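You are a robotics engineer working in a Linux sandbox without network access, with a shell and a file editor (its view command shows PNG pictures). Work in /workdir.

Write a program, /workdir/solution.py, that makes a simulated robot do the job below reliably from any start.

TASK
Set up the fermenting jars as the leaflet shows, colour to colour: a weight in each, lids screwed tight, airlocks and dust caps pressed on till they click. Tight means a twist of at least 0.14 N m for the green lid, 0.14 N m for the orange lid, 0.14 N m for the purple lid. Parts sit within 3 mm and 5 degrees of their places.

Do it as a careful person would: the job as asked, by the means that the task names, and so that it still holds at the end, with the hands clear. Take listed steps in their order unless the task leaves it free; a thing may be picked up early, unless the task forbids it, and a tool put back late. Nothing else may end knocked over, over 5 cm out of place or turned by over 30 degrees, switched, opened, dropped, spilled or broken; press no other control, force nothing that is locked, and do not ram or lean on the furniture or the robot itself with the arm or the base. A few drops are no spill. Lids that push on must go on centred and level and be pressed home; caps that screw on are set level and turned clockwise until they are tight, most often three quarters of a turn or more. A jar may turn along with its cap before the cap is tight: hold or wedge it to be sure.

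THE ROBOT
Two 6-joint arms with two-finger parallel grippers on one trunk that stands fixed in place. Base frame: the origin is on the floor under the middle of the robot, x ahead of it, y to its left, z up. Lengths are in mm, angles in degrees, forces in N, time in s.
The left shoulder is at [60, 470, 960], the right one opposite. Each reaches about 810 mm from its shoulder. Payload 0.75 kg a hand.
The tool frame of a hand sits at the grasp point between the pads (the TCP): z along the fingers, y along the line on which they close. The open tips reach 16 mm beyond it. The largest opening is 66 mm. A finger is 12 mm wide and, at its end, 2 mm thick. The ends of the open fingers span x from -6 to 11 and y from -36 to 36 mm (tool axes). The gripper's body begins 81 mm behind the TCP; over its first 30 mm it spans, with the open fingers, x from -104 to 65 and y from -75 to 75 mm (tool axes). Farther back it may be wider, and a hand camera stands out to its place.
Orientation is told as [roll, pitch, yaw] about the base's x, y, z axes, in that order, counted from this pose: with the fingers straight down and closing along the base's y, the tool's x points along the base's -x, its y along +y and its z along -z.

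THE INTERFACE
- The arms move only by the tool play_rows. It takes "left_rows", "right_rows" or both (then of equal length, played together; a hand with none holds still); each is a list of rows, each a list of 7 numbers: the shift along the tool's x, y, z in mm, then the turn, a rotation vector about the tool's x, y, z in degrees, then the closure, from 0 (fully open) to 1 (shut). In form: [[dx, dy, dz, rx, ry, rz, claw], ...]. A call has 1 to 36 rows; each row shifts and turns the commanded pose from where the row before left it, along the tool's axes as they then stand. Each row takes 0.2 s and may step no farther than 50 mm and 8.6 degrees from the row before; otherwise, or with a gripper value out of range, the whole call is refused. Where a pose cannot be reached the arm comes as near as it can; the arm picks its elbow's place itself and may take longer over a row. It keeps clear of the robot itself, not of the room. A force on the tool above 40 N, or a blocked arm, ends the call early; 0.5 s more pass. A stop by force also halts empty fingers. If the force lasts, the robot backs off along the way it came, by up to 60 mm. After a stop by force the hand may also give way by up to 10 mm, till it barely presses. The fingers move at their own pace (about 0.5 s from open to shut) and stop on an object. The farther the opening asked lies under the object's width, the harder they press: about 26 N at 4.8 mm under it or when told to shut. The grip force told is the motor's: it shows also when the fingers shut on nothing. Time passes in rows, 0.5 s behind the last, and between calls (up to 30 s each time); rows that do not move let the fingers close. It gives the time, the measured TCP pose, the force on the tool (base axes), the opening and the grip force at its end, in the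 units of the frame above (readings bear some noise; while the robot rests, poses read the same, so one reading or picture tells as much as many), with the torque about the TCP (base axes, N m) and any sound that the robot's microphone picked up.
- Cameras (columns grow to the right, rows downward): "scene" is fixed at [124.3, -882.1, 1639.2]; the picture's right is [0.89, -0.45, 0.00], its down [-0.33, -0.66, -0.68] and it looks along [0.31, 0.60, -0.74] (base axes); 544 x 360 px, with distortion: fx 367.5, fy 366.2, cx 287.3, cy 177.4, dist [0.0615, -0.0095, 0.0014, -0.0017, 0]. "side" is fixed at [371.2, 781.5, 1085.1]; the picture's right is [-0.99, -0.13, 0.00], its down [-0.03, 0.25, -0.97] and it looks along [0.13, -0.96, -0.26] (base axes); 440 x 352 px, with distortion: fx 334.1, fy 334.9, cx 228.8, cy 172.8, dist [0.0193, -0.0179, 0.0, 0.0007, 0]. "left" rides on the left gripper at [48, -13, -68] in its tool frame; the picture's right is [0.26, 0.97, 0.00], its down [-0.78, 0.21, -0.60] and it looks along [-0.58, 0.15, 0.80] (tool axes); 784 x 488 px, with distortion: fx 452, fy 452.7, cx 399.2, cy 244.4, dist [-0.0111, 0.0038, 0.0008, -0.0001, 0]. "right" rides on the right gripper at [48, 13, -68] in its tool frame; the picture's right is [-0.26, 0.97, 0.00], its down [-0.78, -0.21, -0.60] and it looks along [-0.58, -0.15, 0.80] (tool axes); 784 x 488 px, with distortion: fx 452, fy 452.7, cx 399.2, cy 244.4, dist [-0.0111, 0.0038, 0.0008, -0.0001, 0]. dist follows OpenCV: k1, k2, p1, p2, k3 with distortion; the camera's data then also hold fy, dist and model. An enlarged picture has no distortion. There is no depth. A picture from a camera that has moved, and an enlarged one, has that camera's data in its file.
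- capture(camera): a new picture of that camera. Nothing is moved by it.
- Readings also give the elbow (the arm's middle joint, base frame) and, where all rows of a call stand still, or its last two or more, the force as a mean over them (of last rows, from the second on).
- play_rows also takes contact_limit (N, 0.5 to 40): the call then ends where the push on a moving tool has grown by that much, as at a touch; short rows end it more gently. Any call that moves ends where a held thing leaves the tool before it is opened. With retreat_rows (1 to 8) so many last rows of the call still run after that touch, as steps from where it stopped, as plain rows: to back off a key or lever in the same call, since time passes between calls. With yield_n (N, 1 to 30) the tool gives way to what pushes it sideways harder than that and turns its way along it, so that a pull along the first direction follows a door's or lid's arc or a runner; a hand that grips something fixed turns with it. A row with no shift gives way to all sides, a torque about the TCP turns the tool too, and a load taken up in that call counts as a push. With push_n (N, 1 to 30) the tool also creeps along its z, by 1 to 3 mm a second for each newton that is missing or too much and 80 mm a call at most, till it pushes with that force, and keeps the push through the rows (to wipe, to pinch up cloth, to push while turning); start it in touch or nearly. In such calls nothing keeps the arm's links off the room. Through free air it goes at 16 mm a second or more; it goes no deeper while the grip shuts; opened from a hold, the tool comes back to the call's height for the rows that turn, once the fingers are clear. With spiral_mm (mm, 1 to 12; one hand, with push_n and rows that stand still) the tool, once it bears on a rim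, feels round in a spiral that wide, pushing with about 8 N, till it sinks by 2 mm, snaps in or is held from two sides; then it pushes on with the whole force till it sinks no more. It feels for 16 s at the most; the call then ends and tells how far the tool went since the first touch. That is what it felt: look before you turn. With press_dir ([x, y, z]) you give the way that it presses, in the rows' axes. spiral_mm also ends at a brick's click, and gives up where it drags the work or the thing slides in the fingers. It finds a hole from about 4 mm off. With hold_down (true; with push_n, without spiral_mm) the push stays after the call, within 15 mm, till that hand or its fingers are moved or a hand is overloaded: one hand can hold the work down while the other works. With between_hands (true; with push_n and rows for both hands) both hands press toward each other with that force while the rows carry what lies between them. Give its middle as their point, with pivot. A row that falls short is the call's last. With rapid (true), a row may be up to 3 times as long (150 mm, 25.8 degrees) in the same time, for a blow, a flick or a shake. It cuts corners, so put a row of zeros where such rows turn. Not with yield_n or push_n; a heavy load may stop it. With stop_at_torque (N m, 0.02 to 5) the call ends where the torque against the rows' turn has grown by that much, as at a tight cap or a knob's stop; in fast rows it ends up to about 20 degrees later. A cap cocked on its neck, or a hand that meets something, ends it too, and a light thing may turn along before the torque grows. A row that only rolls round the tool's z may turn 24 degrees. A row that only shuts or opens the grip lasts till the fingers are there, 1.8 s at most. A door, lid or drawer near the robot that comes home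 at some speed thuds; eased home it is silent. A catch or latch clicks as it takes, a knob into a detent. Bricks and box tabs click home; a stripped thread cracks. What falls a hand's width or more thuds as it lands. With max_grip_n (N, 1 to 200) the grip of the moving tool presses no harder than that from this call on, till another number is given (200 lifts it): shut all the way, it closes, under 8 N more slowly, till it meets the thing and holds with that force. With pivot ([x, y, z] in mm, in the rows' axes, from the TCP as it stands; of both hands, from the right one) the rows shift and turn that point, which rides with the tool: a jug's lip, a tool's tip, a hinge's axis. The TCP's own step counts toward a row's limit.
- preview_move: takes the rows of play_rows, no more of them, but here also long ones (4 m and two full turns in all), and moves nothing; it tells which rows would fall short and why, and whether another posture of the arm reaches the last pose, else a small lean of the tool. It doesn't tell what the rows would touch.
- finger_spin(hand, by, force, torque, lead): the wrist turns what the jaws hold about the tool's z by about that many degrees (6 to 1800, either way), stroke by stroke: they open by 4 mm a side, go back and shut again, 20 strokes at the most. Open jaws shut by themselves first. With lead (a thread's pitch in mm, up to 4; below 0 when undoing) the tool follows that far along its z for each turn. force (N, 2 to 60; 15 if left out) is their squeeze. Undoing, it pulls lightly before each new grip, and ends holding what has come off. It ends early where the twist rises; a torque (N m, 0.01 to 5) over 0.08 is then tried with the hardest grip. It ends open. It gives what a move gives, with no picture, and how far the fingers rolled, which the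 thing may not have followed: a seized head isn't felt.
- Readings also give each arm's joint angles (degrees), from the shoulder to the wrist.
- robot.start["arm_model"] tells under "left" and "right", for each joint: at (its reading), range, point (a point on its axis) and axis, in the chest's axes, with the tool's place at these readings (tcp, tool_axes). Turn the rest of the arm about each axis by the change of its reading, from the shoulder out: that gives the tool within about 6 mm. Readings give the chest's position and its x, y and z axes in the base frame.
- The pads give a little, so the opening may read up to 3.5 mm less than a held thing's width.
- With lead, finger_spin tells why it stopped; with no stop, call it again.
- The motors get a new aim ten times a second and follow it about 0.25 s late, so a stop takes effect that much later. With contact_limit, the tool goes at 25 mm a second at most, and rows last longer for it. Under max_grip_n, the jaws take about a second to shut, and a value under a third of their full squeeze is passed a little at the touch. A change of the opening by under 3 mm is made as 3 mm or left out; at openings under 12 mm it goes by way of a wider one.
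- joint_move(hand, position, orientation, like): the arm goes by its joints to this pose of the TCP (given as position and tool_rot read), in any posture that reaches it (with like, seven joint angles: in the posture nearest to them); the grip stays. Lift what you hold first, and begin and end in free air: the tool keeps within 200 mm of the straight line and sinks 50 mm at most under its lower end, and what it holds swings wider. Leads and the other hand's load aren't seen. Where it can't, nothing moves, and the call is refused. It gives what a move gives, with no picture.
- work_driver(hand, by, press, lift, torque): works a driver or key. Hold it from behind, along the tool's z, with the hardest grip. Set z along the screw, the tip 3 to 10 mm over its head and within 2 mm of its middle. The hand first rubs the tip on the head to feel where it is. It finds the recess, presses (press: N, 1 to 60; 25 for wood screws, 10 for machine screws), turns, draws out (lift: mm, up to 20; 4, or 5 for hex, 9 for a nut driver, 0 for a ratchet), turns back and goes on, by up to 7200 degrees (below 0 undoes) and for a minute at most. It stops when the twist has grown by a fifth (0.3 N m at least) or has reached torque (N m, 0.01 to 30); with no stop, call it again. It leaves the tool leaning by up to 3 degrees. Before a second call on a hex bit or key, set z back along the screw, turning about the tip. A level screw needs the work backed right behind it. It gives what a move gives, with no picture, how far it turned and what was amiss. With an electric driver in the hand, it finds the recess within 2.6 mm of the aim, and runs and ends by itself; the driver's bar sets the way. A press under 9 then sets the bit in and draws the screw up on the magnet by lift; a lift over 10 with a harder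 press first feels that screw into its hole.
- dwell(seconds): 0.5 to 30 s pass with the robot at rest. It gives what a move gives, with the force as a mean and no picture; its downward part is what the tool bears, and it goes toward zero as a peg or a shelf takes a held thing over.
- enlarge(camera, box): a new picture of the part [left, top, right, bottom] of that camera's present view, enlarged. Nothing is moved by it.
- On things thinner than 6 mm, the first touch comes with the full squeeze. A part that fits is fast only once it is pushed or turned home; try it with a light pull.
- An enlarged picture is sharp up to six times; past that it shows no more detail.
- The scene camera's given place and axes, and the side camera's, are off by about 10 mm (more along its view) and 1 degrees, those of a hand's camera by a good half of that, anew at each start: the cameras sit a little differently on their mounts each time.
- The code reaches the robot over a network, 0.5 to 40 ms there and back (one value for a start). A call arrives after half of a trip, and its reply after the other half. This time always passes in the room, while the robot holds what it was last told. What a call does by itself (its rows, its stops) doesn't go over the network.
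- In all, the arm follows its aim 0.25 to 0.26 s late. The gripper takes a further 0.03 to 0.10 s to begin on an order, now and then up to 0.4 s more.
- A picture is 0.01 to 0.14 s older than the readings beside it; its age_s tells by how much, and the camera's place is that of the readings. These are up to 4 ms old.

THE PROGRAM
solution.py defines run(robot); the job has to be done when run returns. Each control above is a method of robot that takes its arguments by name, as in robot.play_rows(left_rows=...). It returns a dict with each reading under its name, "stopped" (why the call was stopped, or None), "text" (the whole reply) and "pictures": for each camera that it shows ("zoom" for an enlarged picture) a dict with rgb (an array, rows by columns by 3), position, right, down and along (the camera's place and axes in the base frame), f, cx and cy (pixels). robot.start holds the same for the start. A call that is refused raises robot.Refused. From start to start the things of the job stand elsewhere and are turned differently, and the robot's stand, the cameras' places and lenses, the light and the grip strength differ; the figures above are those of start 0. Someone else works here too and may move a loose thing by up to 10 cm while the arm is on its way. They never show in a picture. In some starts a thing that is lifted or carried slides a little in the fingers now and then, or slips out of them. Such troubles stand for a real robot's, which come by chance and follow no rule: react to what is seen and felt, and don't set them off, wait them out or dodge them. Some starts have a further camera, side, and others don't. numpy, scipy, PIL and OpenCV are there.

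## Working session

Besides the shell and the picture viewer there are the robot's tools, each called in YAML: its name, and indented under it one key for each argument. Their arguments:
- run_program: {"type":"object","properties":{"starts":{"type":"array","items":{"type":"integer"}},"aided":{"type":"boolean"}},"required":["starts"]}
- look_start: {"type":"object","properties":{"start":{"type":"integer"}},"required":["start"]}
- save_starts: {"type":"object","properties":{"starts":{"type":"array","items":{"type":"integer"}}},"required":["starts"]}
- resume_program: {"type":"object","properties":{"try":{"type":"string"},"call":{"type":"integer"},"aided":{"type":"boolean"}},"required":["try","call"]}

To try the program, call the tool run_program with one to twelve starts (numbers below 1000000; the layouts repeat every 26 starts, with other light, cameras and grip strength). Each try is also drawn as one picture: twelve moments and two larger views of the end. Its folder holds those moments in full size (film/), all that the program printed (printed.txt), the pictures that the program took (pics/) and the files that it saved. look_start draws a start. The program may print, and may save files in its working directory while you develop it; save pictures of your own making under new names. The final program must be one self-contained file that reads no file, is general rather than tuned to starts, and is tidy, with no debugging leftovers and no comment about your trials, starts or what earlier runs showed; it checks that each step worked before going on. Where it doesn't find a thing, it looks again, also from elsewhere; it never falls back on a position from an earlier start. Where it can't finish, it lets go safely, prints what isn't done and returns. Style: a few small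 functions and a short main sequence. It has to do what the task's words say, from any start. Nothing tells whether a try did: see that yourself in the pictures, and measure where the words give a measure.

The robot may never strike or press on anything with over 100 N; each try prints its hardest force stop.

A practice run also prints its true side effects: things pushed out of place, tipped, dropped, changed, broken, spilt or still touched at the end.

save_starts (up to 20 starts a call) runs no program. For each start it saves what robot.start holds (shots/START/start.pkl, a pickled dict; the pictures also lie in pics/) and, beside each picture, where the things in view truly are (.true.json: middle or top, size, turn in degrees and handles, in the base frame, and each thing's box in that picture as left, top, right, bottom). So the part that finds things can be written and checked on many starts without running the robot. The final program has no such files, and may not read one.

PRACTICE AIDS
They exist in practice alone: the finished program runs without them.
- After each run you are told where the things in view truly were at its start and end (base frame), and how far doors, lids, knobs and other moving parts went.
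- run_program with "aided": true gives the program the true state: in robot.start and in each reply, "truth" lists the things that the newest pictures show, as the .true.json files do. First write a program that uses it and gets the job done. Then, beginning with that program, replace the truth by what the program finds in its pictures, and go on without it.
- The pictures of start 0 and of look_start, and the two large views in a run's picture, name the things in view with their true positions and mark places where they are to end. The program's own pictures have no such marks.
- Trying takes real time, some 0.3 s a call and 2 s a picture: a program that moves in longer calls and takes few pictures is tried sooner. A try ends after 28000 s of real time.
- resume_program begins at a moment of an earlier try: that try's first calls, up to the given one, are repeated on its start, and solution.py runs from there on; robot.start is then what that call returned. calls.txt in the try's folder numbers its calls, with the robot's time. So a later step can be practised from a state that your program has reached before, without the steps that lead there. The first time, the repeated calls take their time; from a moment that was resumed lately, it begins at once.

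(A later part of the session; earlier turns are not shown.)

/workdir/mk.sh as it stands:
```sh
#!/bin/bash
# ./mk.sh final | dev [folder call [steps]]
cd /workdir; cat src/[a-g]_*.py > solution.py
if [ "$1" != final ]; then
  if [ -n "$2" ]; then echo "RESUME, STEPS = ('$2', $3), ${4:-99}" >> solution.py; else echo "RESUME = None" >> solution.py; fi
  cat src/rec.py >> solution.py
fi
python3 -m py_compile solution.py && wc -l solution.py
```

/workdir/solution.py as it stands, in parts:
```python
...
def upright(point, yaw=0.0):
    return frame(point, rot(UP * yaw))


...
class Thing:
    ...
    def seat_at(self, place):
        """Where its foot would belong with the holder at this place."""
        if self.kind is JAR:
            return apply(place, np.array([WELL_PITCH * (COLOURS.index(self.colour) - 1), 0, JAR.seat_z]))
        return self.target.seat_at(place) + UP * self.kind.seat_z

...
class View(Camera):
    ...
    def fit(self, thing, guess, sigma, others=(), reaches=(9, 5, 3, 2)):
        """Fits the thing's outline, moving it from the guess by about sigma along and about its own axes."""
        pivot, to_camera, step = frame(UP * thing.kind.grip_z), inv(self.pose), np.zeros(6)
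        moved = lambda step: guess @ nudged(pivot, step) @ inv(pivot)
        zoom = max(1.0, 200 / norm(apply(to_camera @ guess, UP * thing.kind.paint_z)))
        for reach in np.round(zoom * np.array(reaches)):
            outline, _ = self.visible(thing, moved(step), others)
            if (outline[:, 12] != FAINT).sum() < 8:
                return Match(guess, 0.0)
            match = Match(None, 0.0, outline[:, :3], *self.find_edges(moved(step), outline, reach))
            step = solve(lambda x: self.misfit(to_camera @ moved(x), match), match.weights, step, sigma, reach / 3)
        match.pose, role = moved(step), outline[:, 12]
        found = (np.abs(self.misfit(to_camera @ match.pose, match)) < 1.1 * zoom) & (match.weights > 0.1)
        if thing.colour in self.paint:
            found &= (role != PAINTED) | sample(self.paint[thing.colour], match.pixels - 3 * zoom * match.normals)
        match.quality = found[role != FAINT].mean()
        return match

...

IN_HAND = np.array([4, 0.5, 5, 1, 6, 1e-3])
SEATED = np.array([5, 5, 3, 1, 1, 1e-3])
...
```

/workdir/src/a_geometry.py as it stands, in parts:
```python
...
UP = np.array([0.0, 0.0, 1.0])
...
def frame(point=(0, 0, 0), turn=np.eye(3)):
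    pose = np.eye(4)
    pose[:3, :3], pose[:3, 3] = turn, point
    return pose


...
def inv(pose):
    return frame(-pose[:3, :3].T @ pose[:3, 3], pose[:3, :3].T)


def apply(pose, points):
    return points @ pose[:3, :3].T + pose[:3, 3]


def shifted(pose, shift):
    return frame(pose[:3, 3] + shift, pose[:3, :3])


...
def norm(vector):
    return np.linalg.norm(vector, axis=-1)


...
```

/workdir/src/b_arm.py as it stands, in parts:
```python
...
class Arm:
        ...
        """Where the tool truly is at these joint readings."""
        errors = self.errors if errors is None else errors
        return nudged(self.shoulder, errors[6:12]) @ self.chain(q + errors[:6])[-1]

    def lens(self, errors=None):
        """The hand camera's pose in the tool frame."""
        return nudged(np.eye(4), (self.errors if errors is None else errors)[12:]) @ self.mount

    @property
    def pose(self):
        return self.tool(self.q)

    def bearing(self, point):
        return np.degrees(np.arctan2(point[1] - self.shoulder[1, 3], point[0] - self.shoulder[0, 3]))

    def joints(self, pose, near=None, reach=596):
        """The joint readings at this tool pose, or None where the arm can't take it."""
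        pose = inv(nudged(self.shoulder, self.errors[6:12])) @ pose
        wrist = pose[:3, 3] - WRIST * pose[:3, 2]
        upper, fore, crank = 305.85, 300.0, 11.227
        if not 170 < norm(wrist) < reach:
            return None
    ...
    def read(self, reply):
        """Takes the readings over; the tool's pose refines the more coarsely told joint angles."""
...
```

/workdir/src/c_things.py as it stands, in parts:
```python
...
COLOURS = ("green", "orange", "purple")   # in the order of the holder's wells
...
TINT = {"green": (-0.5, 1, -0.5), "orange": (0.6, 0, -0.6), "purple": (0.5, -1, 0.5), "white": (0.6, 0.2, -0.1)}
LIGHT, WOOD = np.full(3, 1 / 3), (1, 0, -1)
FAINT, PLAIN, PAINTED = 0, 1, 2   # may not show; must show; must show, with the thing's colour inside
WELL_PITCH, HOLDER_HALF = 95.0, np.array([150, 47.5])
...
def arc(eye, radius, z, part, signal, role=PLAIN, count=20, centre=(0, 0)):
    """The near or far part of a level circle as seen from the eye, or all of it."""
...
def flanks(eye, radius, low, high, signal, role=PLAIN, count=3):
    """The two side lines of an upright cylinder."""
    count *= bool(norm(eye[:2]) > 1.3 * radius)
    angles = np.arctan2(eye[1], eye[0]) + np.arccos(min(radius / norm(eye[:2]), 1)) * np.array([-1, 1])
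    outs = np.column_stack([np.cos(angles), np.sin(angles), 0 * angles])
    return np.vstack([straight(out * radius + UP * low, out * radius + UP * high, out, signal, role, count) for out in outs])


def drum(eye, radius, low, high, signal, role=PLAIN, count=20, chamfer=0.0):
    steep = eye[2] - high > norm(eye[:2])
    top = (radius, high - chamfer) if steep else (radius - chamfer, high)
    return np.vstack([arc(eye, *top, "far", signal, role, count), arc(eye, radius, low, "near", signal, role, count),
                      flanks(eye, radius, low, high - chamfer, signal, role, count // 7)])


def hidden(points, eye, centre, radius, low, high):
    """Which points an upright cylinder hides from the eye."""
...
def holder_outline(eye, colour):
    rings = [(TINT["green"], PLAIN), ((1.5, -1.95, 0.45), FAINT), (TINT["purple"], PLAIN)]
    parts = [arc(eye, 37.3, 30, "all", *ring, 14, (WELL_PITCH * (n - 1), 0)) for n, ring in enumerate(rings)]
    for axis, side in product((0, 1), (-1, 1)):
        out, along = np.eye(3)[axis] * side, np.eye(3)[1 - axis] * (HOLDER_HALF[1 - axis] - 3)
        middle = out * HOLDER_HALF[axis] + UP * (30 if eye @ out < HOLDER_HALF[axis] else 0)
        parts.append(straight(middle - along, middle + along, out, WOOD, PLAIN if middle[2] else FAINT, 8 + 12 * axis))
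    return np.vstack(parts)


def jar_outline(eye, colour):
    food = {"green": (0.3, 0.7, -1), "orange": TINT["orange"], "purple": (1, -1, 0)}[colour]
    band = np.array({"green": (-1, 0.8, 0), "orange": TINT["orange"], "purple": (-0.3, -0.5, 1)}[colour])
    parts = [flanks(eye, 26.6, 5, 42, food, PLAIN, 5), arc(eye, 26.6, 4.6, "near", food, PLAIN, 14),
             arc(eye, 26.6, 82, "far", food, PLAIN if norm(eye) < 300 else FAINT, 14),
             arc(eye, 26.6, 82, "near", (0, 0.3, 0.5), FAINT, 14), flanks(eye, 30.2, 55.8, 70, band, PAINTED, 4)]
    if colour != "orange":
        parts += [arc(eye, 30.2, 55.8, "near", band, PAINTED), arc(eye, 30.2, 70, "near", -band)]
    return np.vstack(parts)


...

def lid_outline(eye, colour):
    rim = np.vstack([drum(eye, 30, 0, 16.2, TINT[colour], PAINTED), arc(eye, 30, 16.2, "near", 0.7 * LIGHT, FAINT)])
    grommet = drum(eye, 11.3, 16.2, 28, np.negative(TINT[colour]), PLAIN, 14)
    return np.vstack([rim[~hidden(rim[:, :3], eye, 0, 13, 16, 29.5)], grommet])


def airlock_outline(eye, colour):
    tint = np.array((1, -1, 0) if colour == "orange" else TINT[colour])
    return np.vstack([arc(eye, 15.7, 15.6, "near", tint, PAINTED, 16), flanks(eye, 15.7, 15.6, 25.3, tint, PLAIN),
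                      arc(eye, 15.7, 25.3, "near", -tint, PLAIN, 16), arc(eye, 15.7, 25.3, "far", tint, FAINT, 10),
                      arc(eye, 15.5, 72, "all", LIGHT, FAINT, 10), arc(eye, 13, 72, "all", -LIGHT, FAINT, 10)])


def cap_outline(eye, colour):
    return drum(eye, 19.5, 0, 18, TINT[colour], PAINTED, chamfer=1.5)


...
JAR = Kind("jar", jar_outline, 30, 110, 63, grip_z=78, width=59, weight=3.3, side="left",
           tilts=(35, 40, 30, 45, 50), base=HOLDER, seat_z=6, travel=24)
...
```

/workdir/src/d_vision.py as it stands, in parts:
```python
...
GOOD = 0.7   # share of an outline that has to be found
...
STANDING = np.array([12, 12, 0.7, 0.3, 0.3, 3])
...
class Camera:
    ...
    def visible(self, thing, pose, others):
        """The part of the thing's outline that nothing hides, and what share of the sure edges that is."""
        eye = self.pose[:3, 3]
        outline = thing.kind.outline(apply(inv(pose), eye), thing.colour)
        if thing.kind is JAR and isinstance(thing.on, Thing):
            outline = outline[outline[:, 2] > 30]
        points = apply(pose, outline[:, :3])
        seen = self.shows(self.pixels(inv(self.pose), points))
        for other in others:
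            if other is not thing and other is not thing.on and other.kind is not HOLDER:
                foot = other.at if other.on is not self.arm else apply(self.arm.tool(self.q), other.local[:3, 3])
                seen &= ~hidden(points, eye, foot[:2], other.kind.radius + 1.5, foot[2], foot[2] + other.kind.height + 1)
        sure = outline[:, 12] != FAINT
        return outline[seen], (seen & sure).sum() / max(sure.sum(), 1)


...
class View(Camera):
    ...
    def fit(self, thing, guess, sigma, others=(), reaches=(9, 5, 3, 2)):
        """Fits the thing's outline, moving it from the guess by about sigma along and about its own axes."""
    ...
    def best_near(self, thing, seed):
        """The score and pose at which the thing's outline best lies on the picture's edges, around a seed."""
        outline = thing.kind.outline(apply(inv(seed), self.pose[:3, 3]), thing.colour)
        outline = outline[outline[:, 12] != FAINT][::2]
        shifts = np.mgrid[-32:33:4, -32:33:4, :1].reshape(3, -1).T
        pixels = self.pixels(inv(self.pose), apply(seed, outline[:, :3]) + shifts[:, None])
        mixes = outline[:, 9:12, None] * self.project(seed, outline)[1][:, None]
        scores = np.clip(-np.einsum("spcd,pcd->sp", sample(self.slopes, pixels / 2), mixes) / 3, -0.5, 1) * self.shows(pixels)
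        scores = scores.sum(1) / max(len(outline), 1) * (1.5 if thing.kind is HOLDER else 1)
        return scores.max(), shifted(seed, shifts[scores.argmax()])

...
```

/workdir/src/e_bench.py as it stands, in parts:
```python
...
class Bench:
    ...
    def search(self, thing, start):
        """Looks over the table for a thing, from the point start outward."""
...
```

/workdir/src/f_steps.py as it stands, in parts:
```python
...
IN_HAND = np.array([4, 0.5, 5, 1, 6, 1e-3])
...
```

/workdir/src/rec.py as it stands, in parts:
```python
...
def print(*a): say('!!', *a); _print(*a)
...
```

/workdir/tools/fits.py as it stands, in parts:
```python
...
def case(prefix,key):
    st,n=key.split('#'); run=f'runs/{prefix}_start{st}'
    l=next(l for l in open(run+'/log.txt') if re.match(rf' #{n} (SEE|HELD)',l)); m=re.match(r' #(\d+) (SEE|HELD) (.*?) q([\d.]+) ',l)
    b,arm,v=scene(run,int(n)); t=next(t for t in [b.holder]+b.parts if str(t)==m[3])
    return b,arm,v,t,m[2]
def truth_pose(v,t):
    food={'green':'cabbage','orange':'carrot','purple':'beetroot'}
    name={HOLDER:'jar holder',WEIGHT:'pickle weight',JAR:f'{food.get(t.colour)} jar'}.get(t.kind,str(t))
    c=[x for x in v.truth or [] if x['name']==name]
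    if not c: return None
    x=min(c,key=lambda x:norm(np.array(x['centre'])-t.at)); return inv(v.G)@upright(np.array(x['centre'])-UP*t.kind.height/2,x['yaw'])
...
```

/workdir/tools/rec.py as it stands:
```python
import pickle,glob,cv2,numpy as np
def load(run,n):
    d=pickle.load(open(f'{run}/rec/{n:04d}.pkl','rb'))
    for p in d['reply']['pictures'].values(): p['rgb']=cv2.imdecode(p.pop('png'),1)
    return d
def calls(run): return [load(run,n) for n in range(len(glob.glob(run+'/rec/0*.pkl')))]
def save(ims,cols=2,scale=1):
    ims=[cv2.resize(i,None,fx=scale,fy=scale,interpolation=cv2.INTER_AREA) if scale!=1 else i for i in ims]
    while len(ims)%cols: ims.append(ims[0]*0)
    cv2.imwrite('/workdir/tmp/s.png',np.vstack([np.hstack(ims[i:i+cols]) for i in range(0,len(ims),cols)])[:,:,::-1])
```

View /workdir/tmp/s.png

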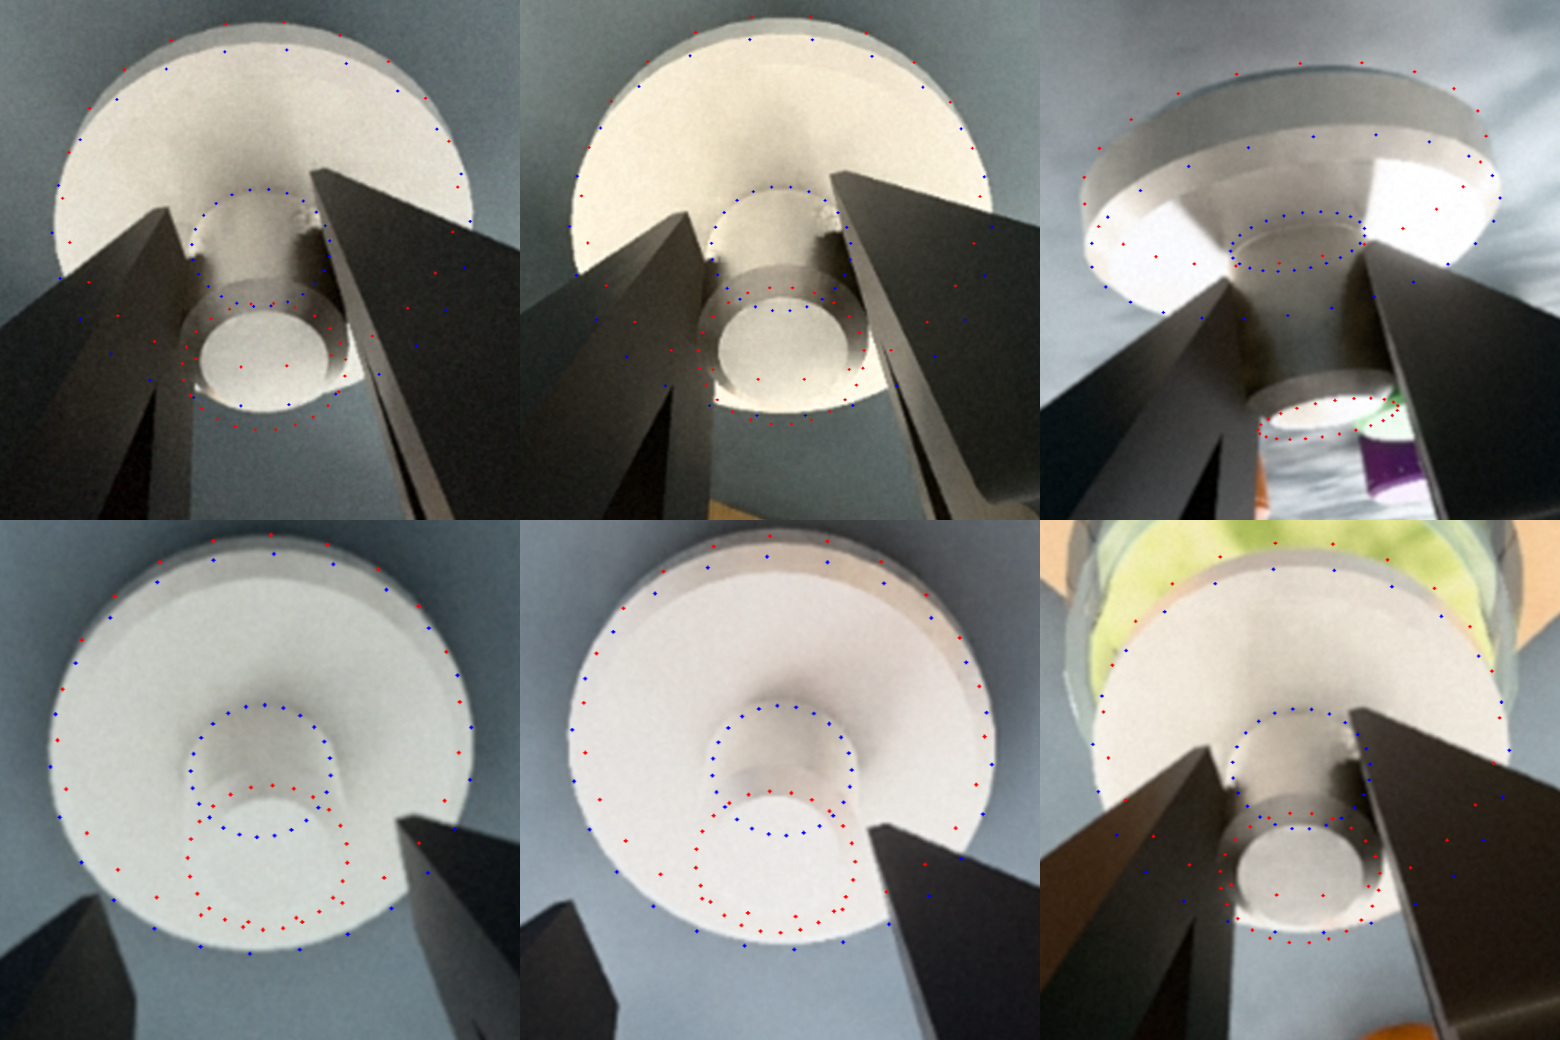

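```bash
cd /workdir && cat > tools/ed.py <<'EOF'
def sub(f,a,b,cnt=1):
    s=open(f'/workdir/src/{f}.py').read(); assert s.count(a)>=1,(f,a); open(f'/workdir/src/{f}.py','w').write(s.replace(a,b,cnt))
def between(f,a,b,new):
    s=open(f'/workdir/src/{f}.py').read(); i=s.index(a); j=s.index(b,i) if b else len(s); open(f'/workdir/src/{f}.py','w').write(s[:i]+new+s[j:])
A,B,C,D,E,F,G='a_geometry b_arm c_things d_vision e_bench f_steps g_main'.split()
EOF
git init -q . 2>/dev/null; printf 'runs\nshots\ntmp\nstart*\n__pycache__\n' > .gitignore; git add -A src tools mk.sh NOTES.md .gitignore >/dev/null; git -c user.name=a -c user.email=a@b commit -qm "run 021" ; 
python3 - <<'EOF'
import sys; sys.path.insert(0,'tools')
from ed import *
for k in 'holder lid'.split(): sub(C,f"def {k}_outline(eye, colour):",f"def {k}_outline(eye, thing):")
sub(C,'drum(eye, 30, 0, 16.2, TINT[colour], PAINTED)','drum(eye, 30, 0, 16.2, TINT[thing.colour], PAINTED)')
sub(C,'np.negative(TINT[colour])','np.negative(TINT[thing.colour])')
sub(C,'def airlock_outline(eye, colour):\n    tint = np.array((1, -1, 0) if colour == "orange" else TINT[colour])','def airlock_outline(eye, thing):\n    tint = np.array((1, -1, 0) if thing.colour == "orange" else TINT[thing.colour])')
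sub(C,'def cap_outline(eye, colour):\n    return drum(eye, 19.5, 0, 18, TINT[colour]','def cap_outline(eye, thing):\n    return drum(eye, 19.5, 0, 18, TINT[thing.colour]')
between(C,"def jar_outline","def lid_outline",'''def jar_outline(eye, thing):
    colour = thing.colour
    if thing.seated and eye[2] - 110 > 1.2 * norm(eye[:2]):   # from above, the glass neck veils all but its own rim
        return np.vstack([arc(eye, 26, 110, "far", BLUE), arc(eye, 26, 110, "near", BLUE, FAINT),
                          arc(eye, 23, 110, "far", -BLUE, FAINT, 10)])
    food = {"green": (0.3, 0.7, -1), "orange": TINT["orange"], "purple": (1, -1, 0)}[colour]
    band = np.array({"green": (-1, 0.8, 0), "orange": TINT["orange"], "purple": (-0.3, -0.5, 1)}[colour])
    parts = [flanks(eye, 26.6, 5, 42, food, PLAIN, 5), arc(eye, 26.6, 4.6, "near", food, PLAIN, 14),
             arc(eye, 26.6, 82, "far", food, PLAIN if norm(eye) < 300 else FAINT, 14),
             arc(eye, 26.6, 82, "near", (0, 0.3, 0.5), FAINT, 14), flanks(eye, 30.2, 55.8, 70, band, PAINTED, 4)]
    if colour != "orange":
        parts += [arc(eye, 30.2, 55.8, "near", band, PAINTED), arc(eye, 30.2, 70, "near", -band)]
    return np.vstack([part[part[:, 2] > 30 * thing.seated] for part in parts])


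def weight_outline(eye, thing):
    disc = [arc(eye, 21, 5.5, "far", BLUE if thing.on else TINT["white"], PAINTED)]
    if not thing.seated:
        disc.append(arc(eye, 21, 1, "near", (0.3, 0, 0.5) if thing.on else TINT["white"]))
    disc = np.vstack(disc)
    knob = arc(eye, 5.5, 26, "near", LIGHT, PLAIN if isinstance(thing.on, Arm) else FAINT, 12)
    return np.vstack([disc[~hidden(disc[:, :3], eye, 0, 9, 7, 28)], knob])


''')
sub(C,"LIGHT, WOOD = np.full(3, 1 / 3), (1, 0, -1)","LIGHT, BLUE, WOOD = np.full(3, 1 / 3), np.array([0, 0, 1]), (1, 0, -1)")
sub(C,"    @property\n    def seat(self):",'''    @property
    def seated(self):
        return isinstance(self.on, Thing)

    @property
    def seat(self):''')
sub(D,'''thing.kind.outline(apply(inv(pose), eye), thing.colour)
        if thing.kind is JAR and isinstance(thing.on, Thing):
            outline = outline[outline[:, 2] > 30]
''','''thing.kind.outline(apply(inv(pose), eye), thing)
''')
sub(D,"self.pose[:3, 3]), thing.colour)","self.pose[:3, 3]), thing)")
EOF
cat > tools/refit.py <<'EOF'
# refits recorded looks: python3 tools/refit.py 021 regex-of-category
import sys; sys.path.insert(0,'/workdir/tools')
from fits import *
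import collections
def cases(prefix,want):
    for f in sorted(glob.glob(f'runs/{prefix}*/log.txt')):
        pre,st=f.split('/')[1].split('_start'); step=''
        for l in open(f):
            if l.startswith('=='): step=l.split()[2] if 'fit_one' in l else l.split()[1][:5]
            m=re.match(r' #(\d+) (SEE|HELD) (.*?) q([\d.]+) ',l)
            if not m: continue
            name=m[3]; kind='weight' if name.startswith('weight') else name.split()[-1]
            at=re.search(r'at\[(.*?)\]',l); z=float(at[1].split()[2]) if at else 0
            place='held' if m[2]=='HELD' else 'table' if z<743 or (kind=='airlock' and z<750) else 'fitted'
            cat=f"{kind} {place} {step if place=='fitted' else ''}"
            if re.search(want,cat): yield cat,pre,f'{st}#{m[1]}'
def main(prefix,want,jit=2.0):
    T=collections.defaultdict(list); rng=np.random.default_rng(0)
    for cat,pre,key in cases(prefix,want):
        b,arm,v,t,how=case(pre,key); P=truth_pose(v,t)
        if P is None or norm(P[:3,3]-t.at)>20: continue
        if how=='HELD': m=v.fit(t,t.pose@frame([jit*rng.normal(),0,jit*rng.normal()/2]),IN_HAND,reaches=(12,8,5,3,2))
        else:
            g=shifted(frame(P[:3,3],t.pose[:3,:3]),[*(jit*rng.normal(size=2)),0]); m=v.fit(t,g,STANDING,b.known)
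        e=apply(m.pose,UP*t.kind.height/2)-apply(P,UP*t.kind.height/2)
        T[cat].append((key,t.colour[0],m.quality,e,v.visible(t,t.pose,b.known if how!='HELD' else ())[1],np.degrees(np.arccos(min(1,m.pose[2,2])))))
    for k,v in T.items():
        q=np.array([x[2] for x in v]); e=np.array([x[3] for x in v]); ok=q>GOOD
        print(k,len(v),f'q med {np.median(q):.2f} vis {np.median([x[4] for x in v]):.2f} tilt {np.median([x[5] for x in v]):.1f}','mean',e[ok].mean(0).round(1),'rms',np.sqrt((e[ok]**2).mean(0)).round(1),'| BAD:',' '.join(f'{x[0]}{x[1]}:{x[2]:.2f}'+(f'/{norm(x[3]):.0f}mm' if norm(x[3])>2.2 else '') for x in v if x[2]<.75 or norm(x[3])>2.2))
if __name__=='__main__': main(*sys.argv[1:3])
EOF
python3 tools/refit.py 021 'weight|jar fitted'
```

```text
weight table  23 q med 0.90 vis 0.87 tilt 1.1 mean [-0.3  0.1  1.4] rms [0.8 0.8 1.7] | BAD: 1#65w:1.00/3mm 1#171w:1.00/3mm 1#190w:1.00/3mm 12#42w:0.93/3mm 12#136w:0.93/2mm 12#159w:1.00/3mm 12#198w:0.88/3mm 50#38w:0.90/2mm 50#227w:1.00/2mm 50#247w:1.00/3mm
weight held  27 q med 0.96 vis 0.64 tilt 2.2 mean [-0.3  0.1  2. ] rms [3.  2.1 2.9] | BAD: 1#43w:0.96/2mm 1#57w:0.96/3mm 1#176w:0.96/4mm 1#195w:1.00/3mm 12#47w:0.76/18mm 12#141w:0.96/4mm 12#164w:0.96/3mm 12#204w:1.00/3mm 21#163w:0.86/4mm 33#67w:0.70/5mm 33#88w:1.00/2mm 33#105w:0.56/4mm 50#47w:0.71/4mm 50#60w:1.00/2mm 50#73w:0.96/3mm 50#195w:0.91/6mm 50#232w:1.00/3mm 50#252w:1.00/2mm 6#168w:0.91/4mm 6#195w:1.00/2mm 6#215w:1.00/2mm
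jar fitted jar 17 q med 0.91 vis 0.81 tilt 0.3 mean [-0.2  0.5 -0.2] rms [0.8 0.9 0.5] | BAD: 
jar fitted weight 29 q med 0.78 vis 1.00 tilt 0.2 mean [-0.5 -0.   0.4] rms [0.7 0.4 0.6] | BAD: 1#188o:0.70 1#208p:0.73 50#186g:0.27/3mm 50#188g:0.70 50#225o:0.48/3mm 50#245p:0.74 6#153g:0.63 6#185o:0.15/5mm 6#187o:0.70/3mm
weight fitted weight 44 q med 1.00 vis 1.00 tilt 0.8 mean [-0.5 -0.3  2.1] rms [0.9 0.6 2.2] | BAD: 1#184w:1.00/3mm 1#202w:0.94/3mm 1#204w:1.00/3mm 1#222w:0.65/3mm 12#151w:1.00/3mm 12#171w:1.00/3mm 12#175w:1.00/3mm 12#182w:1.00/3mm 12#211w:1.00/3mm 21#172w:0.86/2mm 21#174w:0.07/4mm 21#180w:0.92/2mm 21#182w:1.00/3mm 21#188w:0.91/3mm 21#190w:1.00/3mm 21#196w:0.92/2mm 21#198w:1.00/3mm 50#203w:0.43/3mm 50#205w:0.88/3mm 50#211w:0.95/2mm 50#213w:0.19/5mm 50#217w:0.79/3mm 50#221w:0.71/3mm 50#239w:0.93/2mm 50#241w:1.00/3mm 50#259w:1.00/2mm 6#181w:1.00/3mm 6#204w:1.00/3mm 6#222w:0.85/2mm
jar fitted lid 36 q med 0.95 vis 1.00 tilt 0.2 mean [-0.5 -0.2  0.5] rms [0.6 0.6 0.6] | BAD: 1#226g:0.72 12#213g:0.50/4mm 12#215g:0.74 12#277o:0.67 12#339p:0.70 12#347p:0.69 12#353p:0.54/4mm 12#355p:0.73 50#343o:0.75/3mm 50#462o:0.42/9mm 50#543p:0.72 6#280o:0.50/7mm 6#346p:0.67 6#354p:0.60 6#362p:0.64 6#370p:0.64bash: git: command not found
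bash: git: command not found
```

```bash
cd /workdir && rm -f .gitignore; mkdir -p bak; cp runs/021_start12/solution.py bak/021.py; python3 - <<'EOF'
import sys; sys.path.insert(0,'tools')
from ed import *
sub(C,'arc(eye, 21, 5.5, "far"','arc(eye, 21.2, 6, "far"')
sub(C,'arc(eye, 21, 1, "near"','arc(eye, 21.2, 0.5, "near"')
sub(D,"match), match.weights, step, sigma, reach / 3)","match), match.weights / 4 / zoom ** 2, step, sigma, reach / 3)")
sub(F,"IN_HAND = np.array([4, 0.5, 5, 1, 6, 1e-3])","IN_HAND = np.array([3, 0.5, 3, 1, 4, 1e-3])")
EOF
python3 tools/refit.py 021 'weight [tfh]|held|airlock|lid [tf]' | cut -c1-700
cat > tmp/w.py <<'EOF'
import sys; sys.path.insert(0,'/workdir/tools')
from refit import *
rng=np.random.default_rng(0); R=[]
for cat,pre,key in cases('021','jar fitted (weight|lid)'):
    b,arm,v,t,how=case(pre,key); P=truth_pose(v,t); h=b.holder
    vis=v.visible(h,h.pose,b.known)[1]; m=v.fit(h,shifted(h.pose,[*(2*rng.normal(size=2)),0]),STANDING,b.known)
    g=upright(t.seat_at(m.pose)); m2=v.fit(t,g,np.array([1,1,.3,.1,.1,1e-3]),b.known,reaches=(3,2,2))
    R.append((vis,m.quality,*(g-P)[:2,3],m2.quality,*(m2.pose-P)[:2,3]))
    if m.quality<.8 or norm((m2.pose-P)[:2,3])>1.5: print(key,np.array(R[-1]))
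R=np.array(R); print(np.median(R,0),np.sqrt((R**2).mean(0)),R.min(0))
EOF
python3 tmp/w.py
```

```text
weight table  23 q med 0.93 vis 0.87 tilt 0.1 mean [-0.1  0.4  0.2] rms [0.8 0.9 0.3] | BAD: 12#198w:0.74/4mm 21#158w:0.74
weight held  27 q med 0.96 vis 0.64 tilt 1.7 mean [-0.3  0.   0.9] rms [0.7 0.6 1. ] | BAD: 12#47w:0.47/6mm 33#67w:0.75/3mm 33#105w:0.77/3mm 50#47w:0.69/3mm
lid table  12 q med 1.00 vis 1.00 tilt 0.1 mean [ 0.5  0.2 -0.1] rms [0.8 0.5 0.5] | BAD: 
lid held  15 q med 0.97 vis 0.87 tilt 0.4 mean [-0.   0.1 -0.3] rms [0.5 0.3 0.4] | BAD: 
jar held  15 q med 0.93 vis 0.58 tilt 0.6 mean [-0.3  0.2 -0.5] rms [0.7 0.6 0.7] | BAD: 
weight fitted weight 44 q med 1.00 vis 1.00 tilt 0.2 mean [-0.1  0.2  0.4] rms [0.6 0.4 0.5] | BAD: 1#222w:0.71 12#187w:0.21/3mm 12#211w:0.13/3mm 50#203w:0.43 50#241w:0.14/5mm
lid fitted lid 9 q med 0.98 vis 0.84 tilt 0.1 mean [-0.3 -0.1 -0.1] rms [0.9 0.4 0.3] | BAD: 
cap held  6 q med 1.00 vis 0.74 tilt 0.2 mean [ 0.1 -0.6 -0.3] rms [0.3 0.6 0.4] | BAD: 
lid fitted airlock 3 q med 0.95 vis 0.86 tilt 0.0 mean [-0.1  0.1  0.2] rms [0.5 0.2 0.3] | BAD: 
airlock table  3 q med 0.81 vis 1.00 tilt 0.8 mean [-0.2  0.5  1.3] rms [0.4 0.5 1.3] | BAD: 
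airlock held  3 q med 0.87 vis 1.00 tilt 1.3 mean [-0.7 -0.1  0.1] rms [0.7 0.4 0.5] | BAD: 
airlock fitted airlock 3 q med 0.83 vis 1.00 tilt 0.6 mean [-0.7 -0.8  0.9] rms [0.8 0.8 1. ] | BAD: 
airlock fitted dust 5 q med 0.81 vis 1.00 tilt 0.2 mean [ 0.3 -0.2 -0.2] rms [0.4 0.5 0.4] | BAD: 50#692p:0.69 50#697p:0.69
1#188 [0.12 0.6  0.85 0.69 0.44 0.32 0.62]
50#225 [ 0.13  0.64  1.36 -0.83  0.5   0.78  0.06]
50#245 [0.09 0.   3.08 3.22 0.16 1.71 2.68]
50#343 [ 0.14  1.    0.32 -1.64  0.75 -1.06 -1.57]
6#187 [ 0.1   0.56  1.33 -0.35  0.56  0.67  0.09]
6#346 [ 0.08  0.   -3.56  2.32  0.21 -2.95  1.3 ]
6#354 [0.11 0.   2.33 0.03 0.23 1.28 0.  ]
6#362 [0.1  0.   2.52 3.24 0.12 2.01 3.32]
6#370 [ 0.08  0.   -1.9   2.06  0.71 -0.96  0.58]
[ 0.14  1.    0.32 -0.38  0.92 -0.25  0.09] [0.17 0.94 0.96 1.07 0.84 0.72 0.7 ] [ 0.08  0.   -3.56 -1.76  0.12 -2.95 -1.57]
```

```bash
cd /workdir && python3 - <<'EOF'
import sys; sys.path.insert(0,'tools')
from ed import *
between(C,"    if thing.seated and eye[2]","    food = {",'''    if thing.seated and eye[2] - 110 > 1.2 * norm(eye[:2]):   # from above, go by the glass rim and the well's ring
        ring = arc(eye, 37.3, 24, "all", RINGS[colour], PLAIN, 40)
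        return np.vstack([ring[~hidden(ring[:, :3], eye, 0, 30, 24, 100)], arc(eye, 26, 110, "far", BLUE, FAINT)])
''')
sub(C,'''    rings = [(TINT["green"], PLAIN), ((1.5, -1.95, 0.45), FAINT), (TINT["purple"], PLAIN)]
    parts = [arc(eye, 37.3, 30, "all", *ring, 14, (WELL_PITCH * (n - 1), 0)) for n, ring in enumerate(rings)]''','''    parts = [arc(eye, 37.3, 30, "all", RINGS[colour], FAINT if colour == "orange" else PLAIN, 14, (WELL_PITCH * (n - 1), 0))
             for n, colour in enumerate(COLOURS)]''')
sub(C,"LIGHT, BLUE, WOOD =",'RINGS = {**TINT, "orange": (1.5, -1.95, 0.45)}   # against the holder\'s wood\nLIGHT, BLUE, WOOD =')
EOF
python3 tools/refit.py 021 'jar fitted (wei|lid)' | cut -c1-900
```

```text
jar fitted weight 29 q med 0.78 vis 0.55 tilt 0.2 mean [-0.3 -0.   0.2] rms [0.6 0.3 0.4] | BAD: 1#188o:0.70 1#208p:0.73 12#157o:0.74 50#223o:0.00/2mm 50#225o:0.70 50#245p:0.70 6#153g:0.66 6#155g:0.70 6#187o:0.74
jar fitted lid 36 q med 0.98 vis 0.81 tilt 0.3 mean [-0.1 -0.2  0. ] rms [0.4 0.7 0.3] | BAD: 1#224g:0.68 1#226g:0.74 12#215g:0.74 12#277o:0.67 12#339p:0.68 12#347p:0.69 12#355p:0.71 50#343o:0.42/7mm 50#543p:0.74 6#280o:0.67 6#346p:0.23/3mm 6#354p:0.65 6#362p:0.67 6#370p:0.64
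```

```bash
cd /workdir && sed -i 's/eye\[2\] - 110 > 1.2 \* norm/eye[2] - 110 > 0.5 * norm/' src/c_things.py; python3 tools/refit.py 021 'jar fitted' | cut -c1-600
cat > tools/lg.sh <<'EOF'
# lg.sh RUN START FROM TO : compact log
awk -v a=$3 -v b=$4 '{ if (match($0,/#[0-9]+/)) n=substr($0,RSTART+1,RLENGTH-1)+0; if (n>=a && n<=b) print }' /workdir/runs/$1_start$2/log.txt | sed -E 's/ +/ /g; s/\[ /[/g; s/ \]/]/g; s/ follow//; s/(e\[[^ ]+ [^ ]+ [^ ]+) [^]]*\]/\1]/; s/-0\. /0 /g; s/\. / /g; s/ tilt0//g' | cut -c1-${5:-170}
EOF
bash tools/lg.sh 021 12 96 112; echo; bash tools/lg.sh 021 21 96 130; echo;  bash tools/lg.sh 021 33 58 106 | grep -v grip
```

```text
jar fitted jar 17 q med 0.91 vis 0.80 tilt 0.1 mean [-0.1  0.3 -0.2] rms [0.8 0.7 0.4] | BAD: 1#145o:0.00 1#164g:0.00 12#106o:0.00 6#129o:0.00
jar fitted weight 29 q med 1.00 vis 0.38 tilt 0.6 mean [-0.1 -0.1  0.1] rms [0.5 0.4 0.3] | BAD: 50#223o:0.00/4mm 50#243p:0.00
jar fitted lid 36 q med 1.00 vis 0.78 tilt 0.5 mean [-0.2 -0.2  0. ] rms [0.5 0.8 0.4] | BAD: 
 #96 227s l grip p[672.3 152.4 827.5] F3 Mz-0.02 g58.9 
 #97 230s l p[671.8 152.9 867.1] e[-0.6 -0.4 0.7] n7 F-8 Mz-0.07 g58.9 
 #98 234s l p[366.8 -73 867.4] e[-2.1 -1.2 -0.4] n16 F0 Mz0.06 g58.8 
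 #99 HELD orange jar q0.96 d[0.4 -0.8 -5.9 0.1 0 -0.] ERR[0.7 1.1 0.3] | target ERR[0.7 1 -0.3] yaw0.0
 #100 236s l p[367.7 -71.5 865.2] e[-0.9 -0.3 -1.6] n1 F-4 Mz-0.07 g58.8 
 #101 237s l p[367.4 -70.3 851.9] e[-1.3 0.9 -1.8] n4 F0 Mz0.04 g58.8 
 #102 239s l p[366.9 -70.3 838.9] e[-0.5 0 0.2] n4 f[0 0 -1.] F3 Mz-0.05 g58.8 
 #103 240s l p[367 -70.2 839.] e[0.1 0.1 0.1] n1 F-1 Mz-0.04 g58.8 
 #104 241s l grip p[366.8 -69.8 838.9] F-2 Mz-0.03 g66.0 
 #105 244s l p[347.8 -37.3 894.3] e[-0.2 -0.2 1.5] n8 F-4 Mz0.01 g66.0 
 #106 SEE orange jar q0.95 at[369.3 -74.9 746.9] d[-0.9 1 1.] ERR[0.4 1.9 0.9] 
!! fit_one: the orange jar isn't seated
 #107 246s l p[348.2 -38.4 954.5] e[0.4 -1.2 0.2] n5 F-5 Mz0.02 g66.0 
 #108 247s l jump p[348.3 -38.8 954.9] F0 Mz0.01 g66.0 
 #109 248s l p[345.9 -34.2 873.6] e[-0.6 0.9 -1.8] n3 F4 Mz0.04 g66.0 
 #110 SEE orange jar q1.00 at[370.4 -75.5 746.3] d[1.1 -0.5 -0.6] ERR[1.5 1.3 0.3] 
== fit_one jar call 110 t248 real494
 #111 253s l p[358.3 77.2 893.3] e[-1.1 0.4 -0.4] n12 F-2 Mz0.07 g66.0 
 #112 SEE holder q1.00 at[371.7 -77.3 740.2] d[0.1 -0.6 0.5] ERR[1.8 0.5 0.2] yaw-0.0 

 #96 211s l p[367.3 -166.3 860.8] e[2.2 1.3 -1.5] n1 F-3 Mz-0.08 g59.2 
 #97 212s l p[368 -166.7 861.] e[2.8 0.9 -1.3] n1 F-5 Mz-0.04 g59.2 
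 #98 213s l p[368 -167 861.3] e[2.8 0.6 -0.9] n1 F-4 Mz0.01 g59.2 
 #99 214s l p[367.8 -167 861.4] e[2.6 0.6 -0.9] n1 F-4 Mz0.04 g59.2 
 #100 216s l p[364.3 -166.8 846.9] e[-0.9 0.8 -2.3] n5 F0 Mz-0.02 g59.2 
 #101 218s l p[364.1 -167.1 834.2] e[-0.2 -0.3 -0.] n4 f[0 0 -1.] F7 Mz0.11 g59.2 
 #102 219s l p[363.6 -166.4 834.6] e[-0.5 0.7 0.4] n1 F-3 Mz0.06 g59.2 
 #103 220s l grip p[364.2 -166.9 833.6] F0 Mz0.01 g66.0 
 #104 222s l p[349.2 -134 888.1] e[0.5 -0.9 0.5] n8 F-2 Mz-0.04 g66.0 
 #105 SEE purple jar q0.94 at[365.4 -171.2 745.4] d[-0.2 0.2 -0.6] ERR[-0.2 -0.3 -0.6] 
!! fit_one: the purple jar isn't seated
 #106 224s l p[349.5 -134.1 949.5] e[0.3 -0.1 1.4] n5 F-4 Mz-0.04 g66.0 
 #107 225s l jump p[350.1 -134.4 949.9] F2 Mz-0.02 g66.0 
 #108 227s l p[345.5 -128.9 875.3] e[-0.4 1.1 1.1] n3 F2 Mz-0.05 g66.0 
 #109 SEE purple jar q0.91 at[365.5 -171.6 745.4] d[0.1 -0.5 -0.] ERR[-0.1 -0.8 -0.6] 
== fit_one jar call 109 t227 real447
 #110 234s l p[368.6 -17 822.] e[-0.3 0.1 0.8] n19 F-3 Mz-0.03 g66.0 
 #111 SEE holder q0.98 at[367.2 -77.4 739.2] d[-1 0.9 -0.6] ERR[-0.3 -0.6 -0.8] yaw0.4 
 #112 240s l p[662 231.6 854.7] e[0.1 -0.5 0.1] n21 F3 Mz-0.06 g66.0 
 #113 SEE orange jar q0.18 at[677 172.7 740.2] d[0 0 0.] ERR[45.8 59.7 0.2] NOT SEEN
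 FIND orange jar in 1: [631.5 113.6 739.9]
!! fit_one: there is no way to take the orange jar
 #114 243s l p[662.5 231.4 914.] e[0.6 -0.2 -0.8] n5 F-4 Mz0.05 g66.0 
 #115 243s l jump p[663 231.8 913.8] F-2 Mz0.07 g66.0 
 #116 249s l p[357.4 59.6 884.9] e[0.1 -0.2 -0.4] n18 F-4 Mz-0.11 g66.0 
 #117 SEE holder q1.00 at[367.3 -76.7 739.6] d[0.1 0.8 0.4] ERR[-0.1 0.1 -0.4] yaw0.4 
 #118 252s l p[538 215.4 881.6] e[-0.2 0.5 1.4] n13 F4 Mz-0.04 g66.0 
 #119 SEE green jar q0.91 at[567.2 182 740.5] d[0.8 0.3 0.5] ERR[1.2 0.5 0.5] 
 #120 256s l p[563.1 187.1 826.1] e[-0.4 0.7 -0.6] n12 F2 Mz-0.04 g66.0 
 #121 257s l grip p[563.7 186.1 827.] F3 Mz-0.01 g59.2 
 #122 260s l p[563.7 185.8 867.] e[0.2 -0.6 0.3] n7 F-9 Mz-0.02 g59.2 
 #123 263s l p[366.4 23.4 866.4] e[-0.3 -0.5 -1.5] n13 F1 Mz-0.04 g59.2 
 #124 HELD green jar q0.95 d[-0.5 -0.1 -0.2 0 -0.1 0.] ERR[0.2 0.1 -0.4] tilt1 | target ERR[-0.1 0.1 -0.4] yaw0.4
 #125 265s l p[367.3 24.1 859.6] e[0.4 0.7 -0.8] n1 F0 Mz-0.01 g59.2 
 #126 266s l p[367.4 24.4 846.7] e[0.4 1 -0.6] n5 F1 Mz-0.07 g59.2 
 #127 268s l p[366.1 24.8 832.8] e[-1.2 0.4 0.5] n4 f[0 0 -1.] F6 Mz-0.01 g59.2 
 #128 269s l p[365.9 24.6 832.9] e[-0.2 -0.2 0.1] n1 F-2 Mz0.03 g59.2 
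 #129 270s l grip p[365.9 24.6 833.1] F-1 Mz-0.11 g66.0 
 #130 273s l p[356.2 60.4 887.1] e[-0.3 -0.2 -0.] n8 F-3 Mz-0.01 g66.0 

 #58 133s r p[465.6 -126.1 772.2] e[-0.2 1.4 2.5] n1 F3 Mz0.01 g13.7 
 #59 134s r p[466 -125.8 772.] e[0.2 1.7 6.3] n2 F8 Mz0.03 g13.7 
 #60 136s r p[464.8 -127.5 772.5] e[-1 0.1 0.9] n1 F-5 Mz0.1 g13.7 
 #61 137s r p[464.6 -126.9 772.4] e[1.7 -1 2.8] n1 F3 Mz0.1 g13.7 
 #62 138s r p[464.5 -126.9 772.3] e[1.6 -1 2.6] n1 F2 Mz0.01 g13.7 
 #63 139s r p[464.5 -126.8 772.2] e[1.6 -0.9 2.5] n1 F5 Mz0.01 g13.7 
 #64 140s r p[464.5 -126.6 772.2] e[1.6 -0.7 2.5] n1 F5 Mz0.0 g13.3 
 #65 141s r p[464.6 -126.4 772.2] e[1.7 -0.5 6.5] n2 F8 Mz0.0 g13.3 
 #66 142s r p[464.6 -126.2 772.2] e[1.7 -0.3 0.5] n1 F2 Mz-0.01 g13.3 
 #67 HELD weight for the orange jar q0.76 d[0.3 -0.3 -5.7 -2.9 2.5 -0.] ERR[-1.6 -1.5 -3.2] tilt15 | target ERR[-0.8 0.3 -0.1]
 #68 144s r p[465.1 -127.5 775.5] e[0.2 -1.3 -0.1] n2 F-6 Mz-0.07 g13.3 
 #69 145s r p[463.3 -126.5 774.4] e[-1.6 -0.3 -1.2] n1 F1 Mz0.08 g13.3 
 #70 146s r p[463.5 -126.5 774.5] e[-1.5 -0.3 -1.1] n1 F1 Mz-0.03 g13.3 
 #71 147s r p[463.5 -126.5 774.5] e[-1.4 -0.3 -1.1] n1 F1 Mz-0.07 g13.3 
 #72 148s r p[464.7 -125.6 771.7] e[-0.3 0.6 0.] n1 F3 Mz-0.03 g13.3 
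 #73 150s r p[464.7 -125.7 771.8] e[0.1 0 0.1] n1 f[0 0 -1.] F-3 Mz-0.06 g13.3 
 #74 150s r p[464.7 -125.8 771.5] e[0 -0.1 -0.2] n1 F0 Mz-0.07 g13.3 
 #76 154s r p[470.6 -120.9 799.4] e[-0.6 -0.2 -1.1] n4 F2 Mz-0.02 g23.4 
 #77 156s r p[441.4 -25 797.6] e[-4.1 1.3 -0.2] n6 F2 Mz0.05 g23.4 
 #78 SEE weight for the purple jar q1.00 at[445 -26.1 740.7] d[-0.5 0.2 0.8] ERR[-0.6 -0.1 0.7] 
 #79 157s r p[442.7 -26.4 796.6] e[-2.3 -0.4 -2.1] n1 F0 Mz-0.1 g23.4 
 #80 159s r p[445.7 -25 768.] e[0.7 1.1 -1.7] n5 F1 Mz-0.06 g23.4 
 #82 163s r p[445.5 -26.4 812.1] e[0.5 -0.3 2.4] n8 F-3 Mz0.04 g13.7 
 #83 164s r p[458.8 -32.9 777.5] e[-1.2 -2.9 -3.5] n3 F1 Mz0.0 g13.7 
 #84 HELD weight for the purple jar q1.00 d[0.4 0.7 0.9 2.4 -2 -0.] ERR[-0.2 -0.2 1.1] tilt1 | target ERR[0 0.4 0.]
!! clear_work_place: the right arm can't take a straight way
 #85 167s r p[458.6 -33 837.8] e[-0.2 -0.1 0.3] n5 F-4 Mz0.02 g13.7 
 #86 167s r jump p[458.3 -32.5 839.] F0 Mz0.01 g13.7 
 #87 169s r p[443.2 -26.5 796.] e[-1.8 -0.4 -0.6] n4 F-4 Mz0.01 g13.7 
 #88 HELD weight for the purple jar q1.00 d[0 0 0 -0.2 0.1 -0.] ERR[-0.7 0.1 1.7] | target ERR[0 0.4 0.]
 #89 171s r p[446.5 -25.4 785.7] e[-0.2 -1 -0.3] n2 F0 Mz-0.04 g13.7 
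 #90 173s r p[446.8 -25 770.] e[0.2 -0.6 -3.] n5 F2 Mz0.03 g13.7 
 #91 174s r p[446.9 -25.1 768.7] e[0.1 -0.1 1.7] n1 f[0 0 -1.] F3 Mz-0.09 g13.7 
 #92 175s r p[446.7 -24.9 770.] e[-0.2 0.2 1.3] n1 F0 Mz0.02 g13.7 
 #94 178s r p[448.5 -23.3 803.9] e[0.7 0.5 3.4] n4 F-4 Mz-0.04 g23.4 
 #95 180s r p[445 -26.8 802.1] e[-0.1 -0.2 0.4] n4 F2 Mz0.04 g23.4 
 #96 SEE weight for the purple jar q1.00 at[445.2 -26.8 741.] d[0.1 -0.2 -2.7] ERR[-0.4 0.1 1.] 
 #97 182s r p[444.3 -27.3 770.6] e[-0.8 -0.4 0.6] n7 F3 Mz0.03 g23.4 
 #99 186s r p[445.7 -25.9 812.3] e[0.5 0.9 2.3] n8 F-4 Mz0.08 g13.7 
 #100 188s r p[460.8 -33.3 779.6] e[0.8 -3.3 -1.4] n3 F1 Mz-0.04 g13.7 
 #101 HELD weight for the purple jar q0.77 d[0.1 0.4 0.8 13.6 -12.1 -0.] ERR[-2.4 -1.8 1.] | target ERR[0 0.4 0.]
!! clear_work_place: the right arm can't take a straight way
 #102 190s r p[461.2 -32.8 840.9] e[0.4 0.5 1.3] n5 F-4 Mz0.0 g13.7 
 #103 190s r jump p[460.9 -32.8 840.2] F-2 Mz-0.03 g13.7 
 #104 192s r p[444.9 -27.1 796.8] e[-0.2 -0.3 -0.2] n4 F-3 Mz0.1 g13.7 
 #105 HELD weight for the purple jar q0.48 d[0.5 0 -3.6 -5.4 3.5 -0.3] ERR[-2.2 -1.8 1.3] | target ERR[0 0.4 0.]
!! Not done: purple jar, orange jar, green jar, weight for the green jar, weight for the orange jar, weight for the purple jar, green lid, orange lid, purple lid, green a
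 #106 199s r p[330.2 -450.6 999.3] e[0.2 -0.6 -0.7] n28 F0 Mz0.03 g13.7 
end real407 cpu59
```

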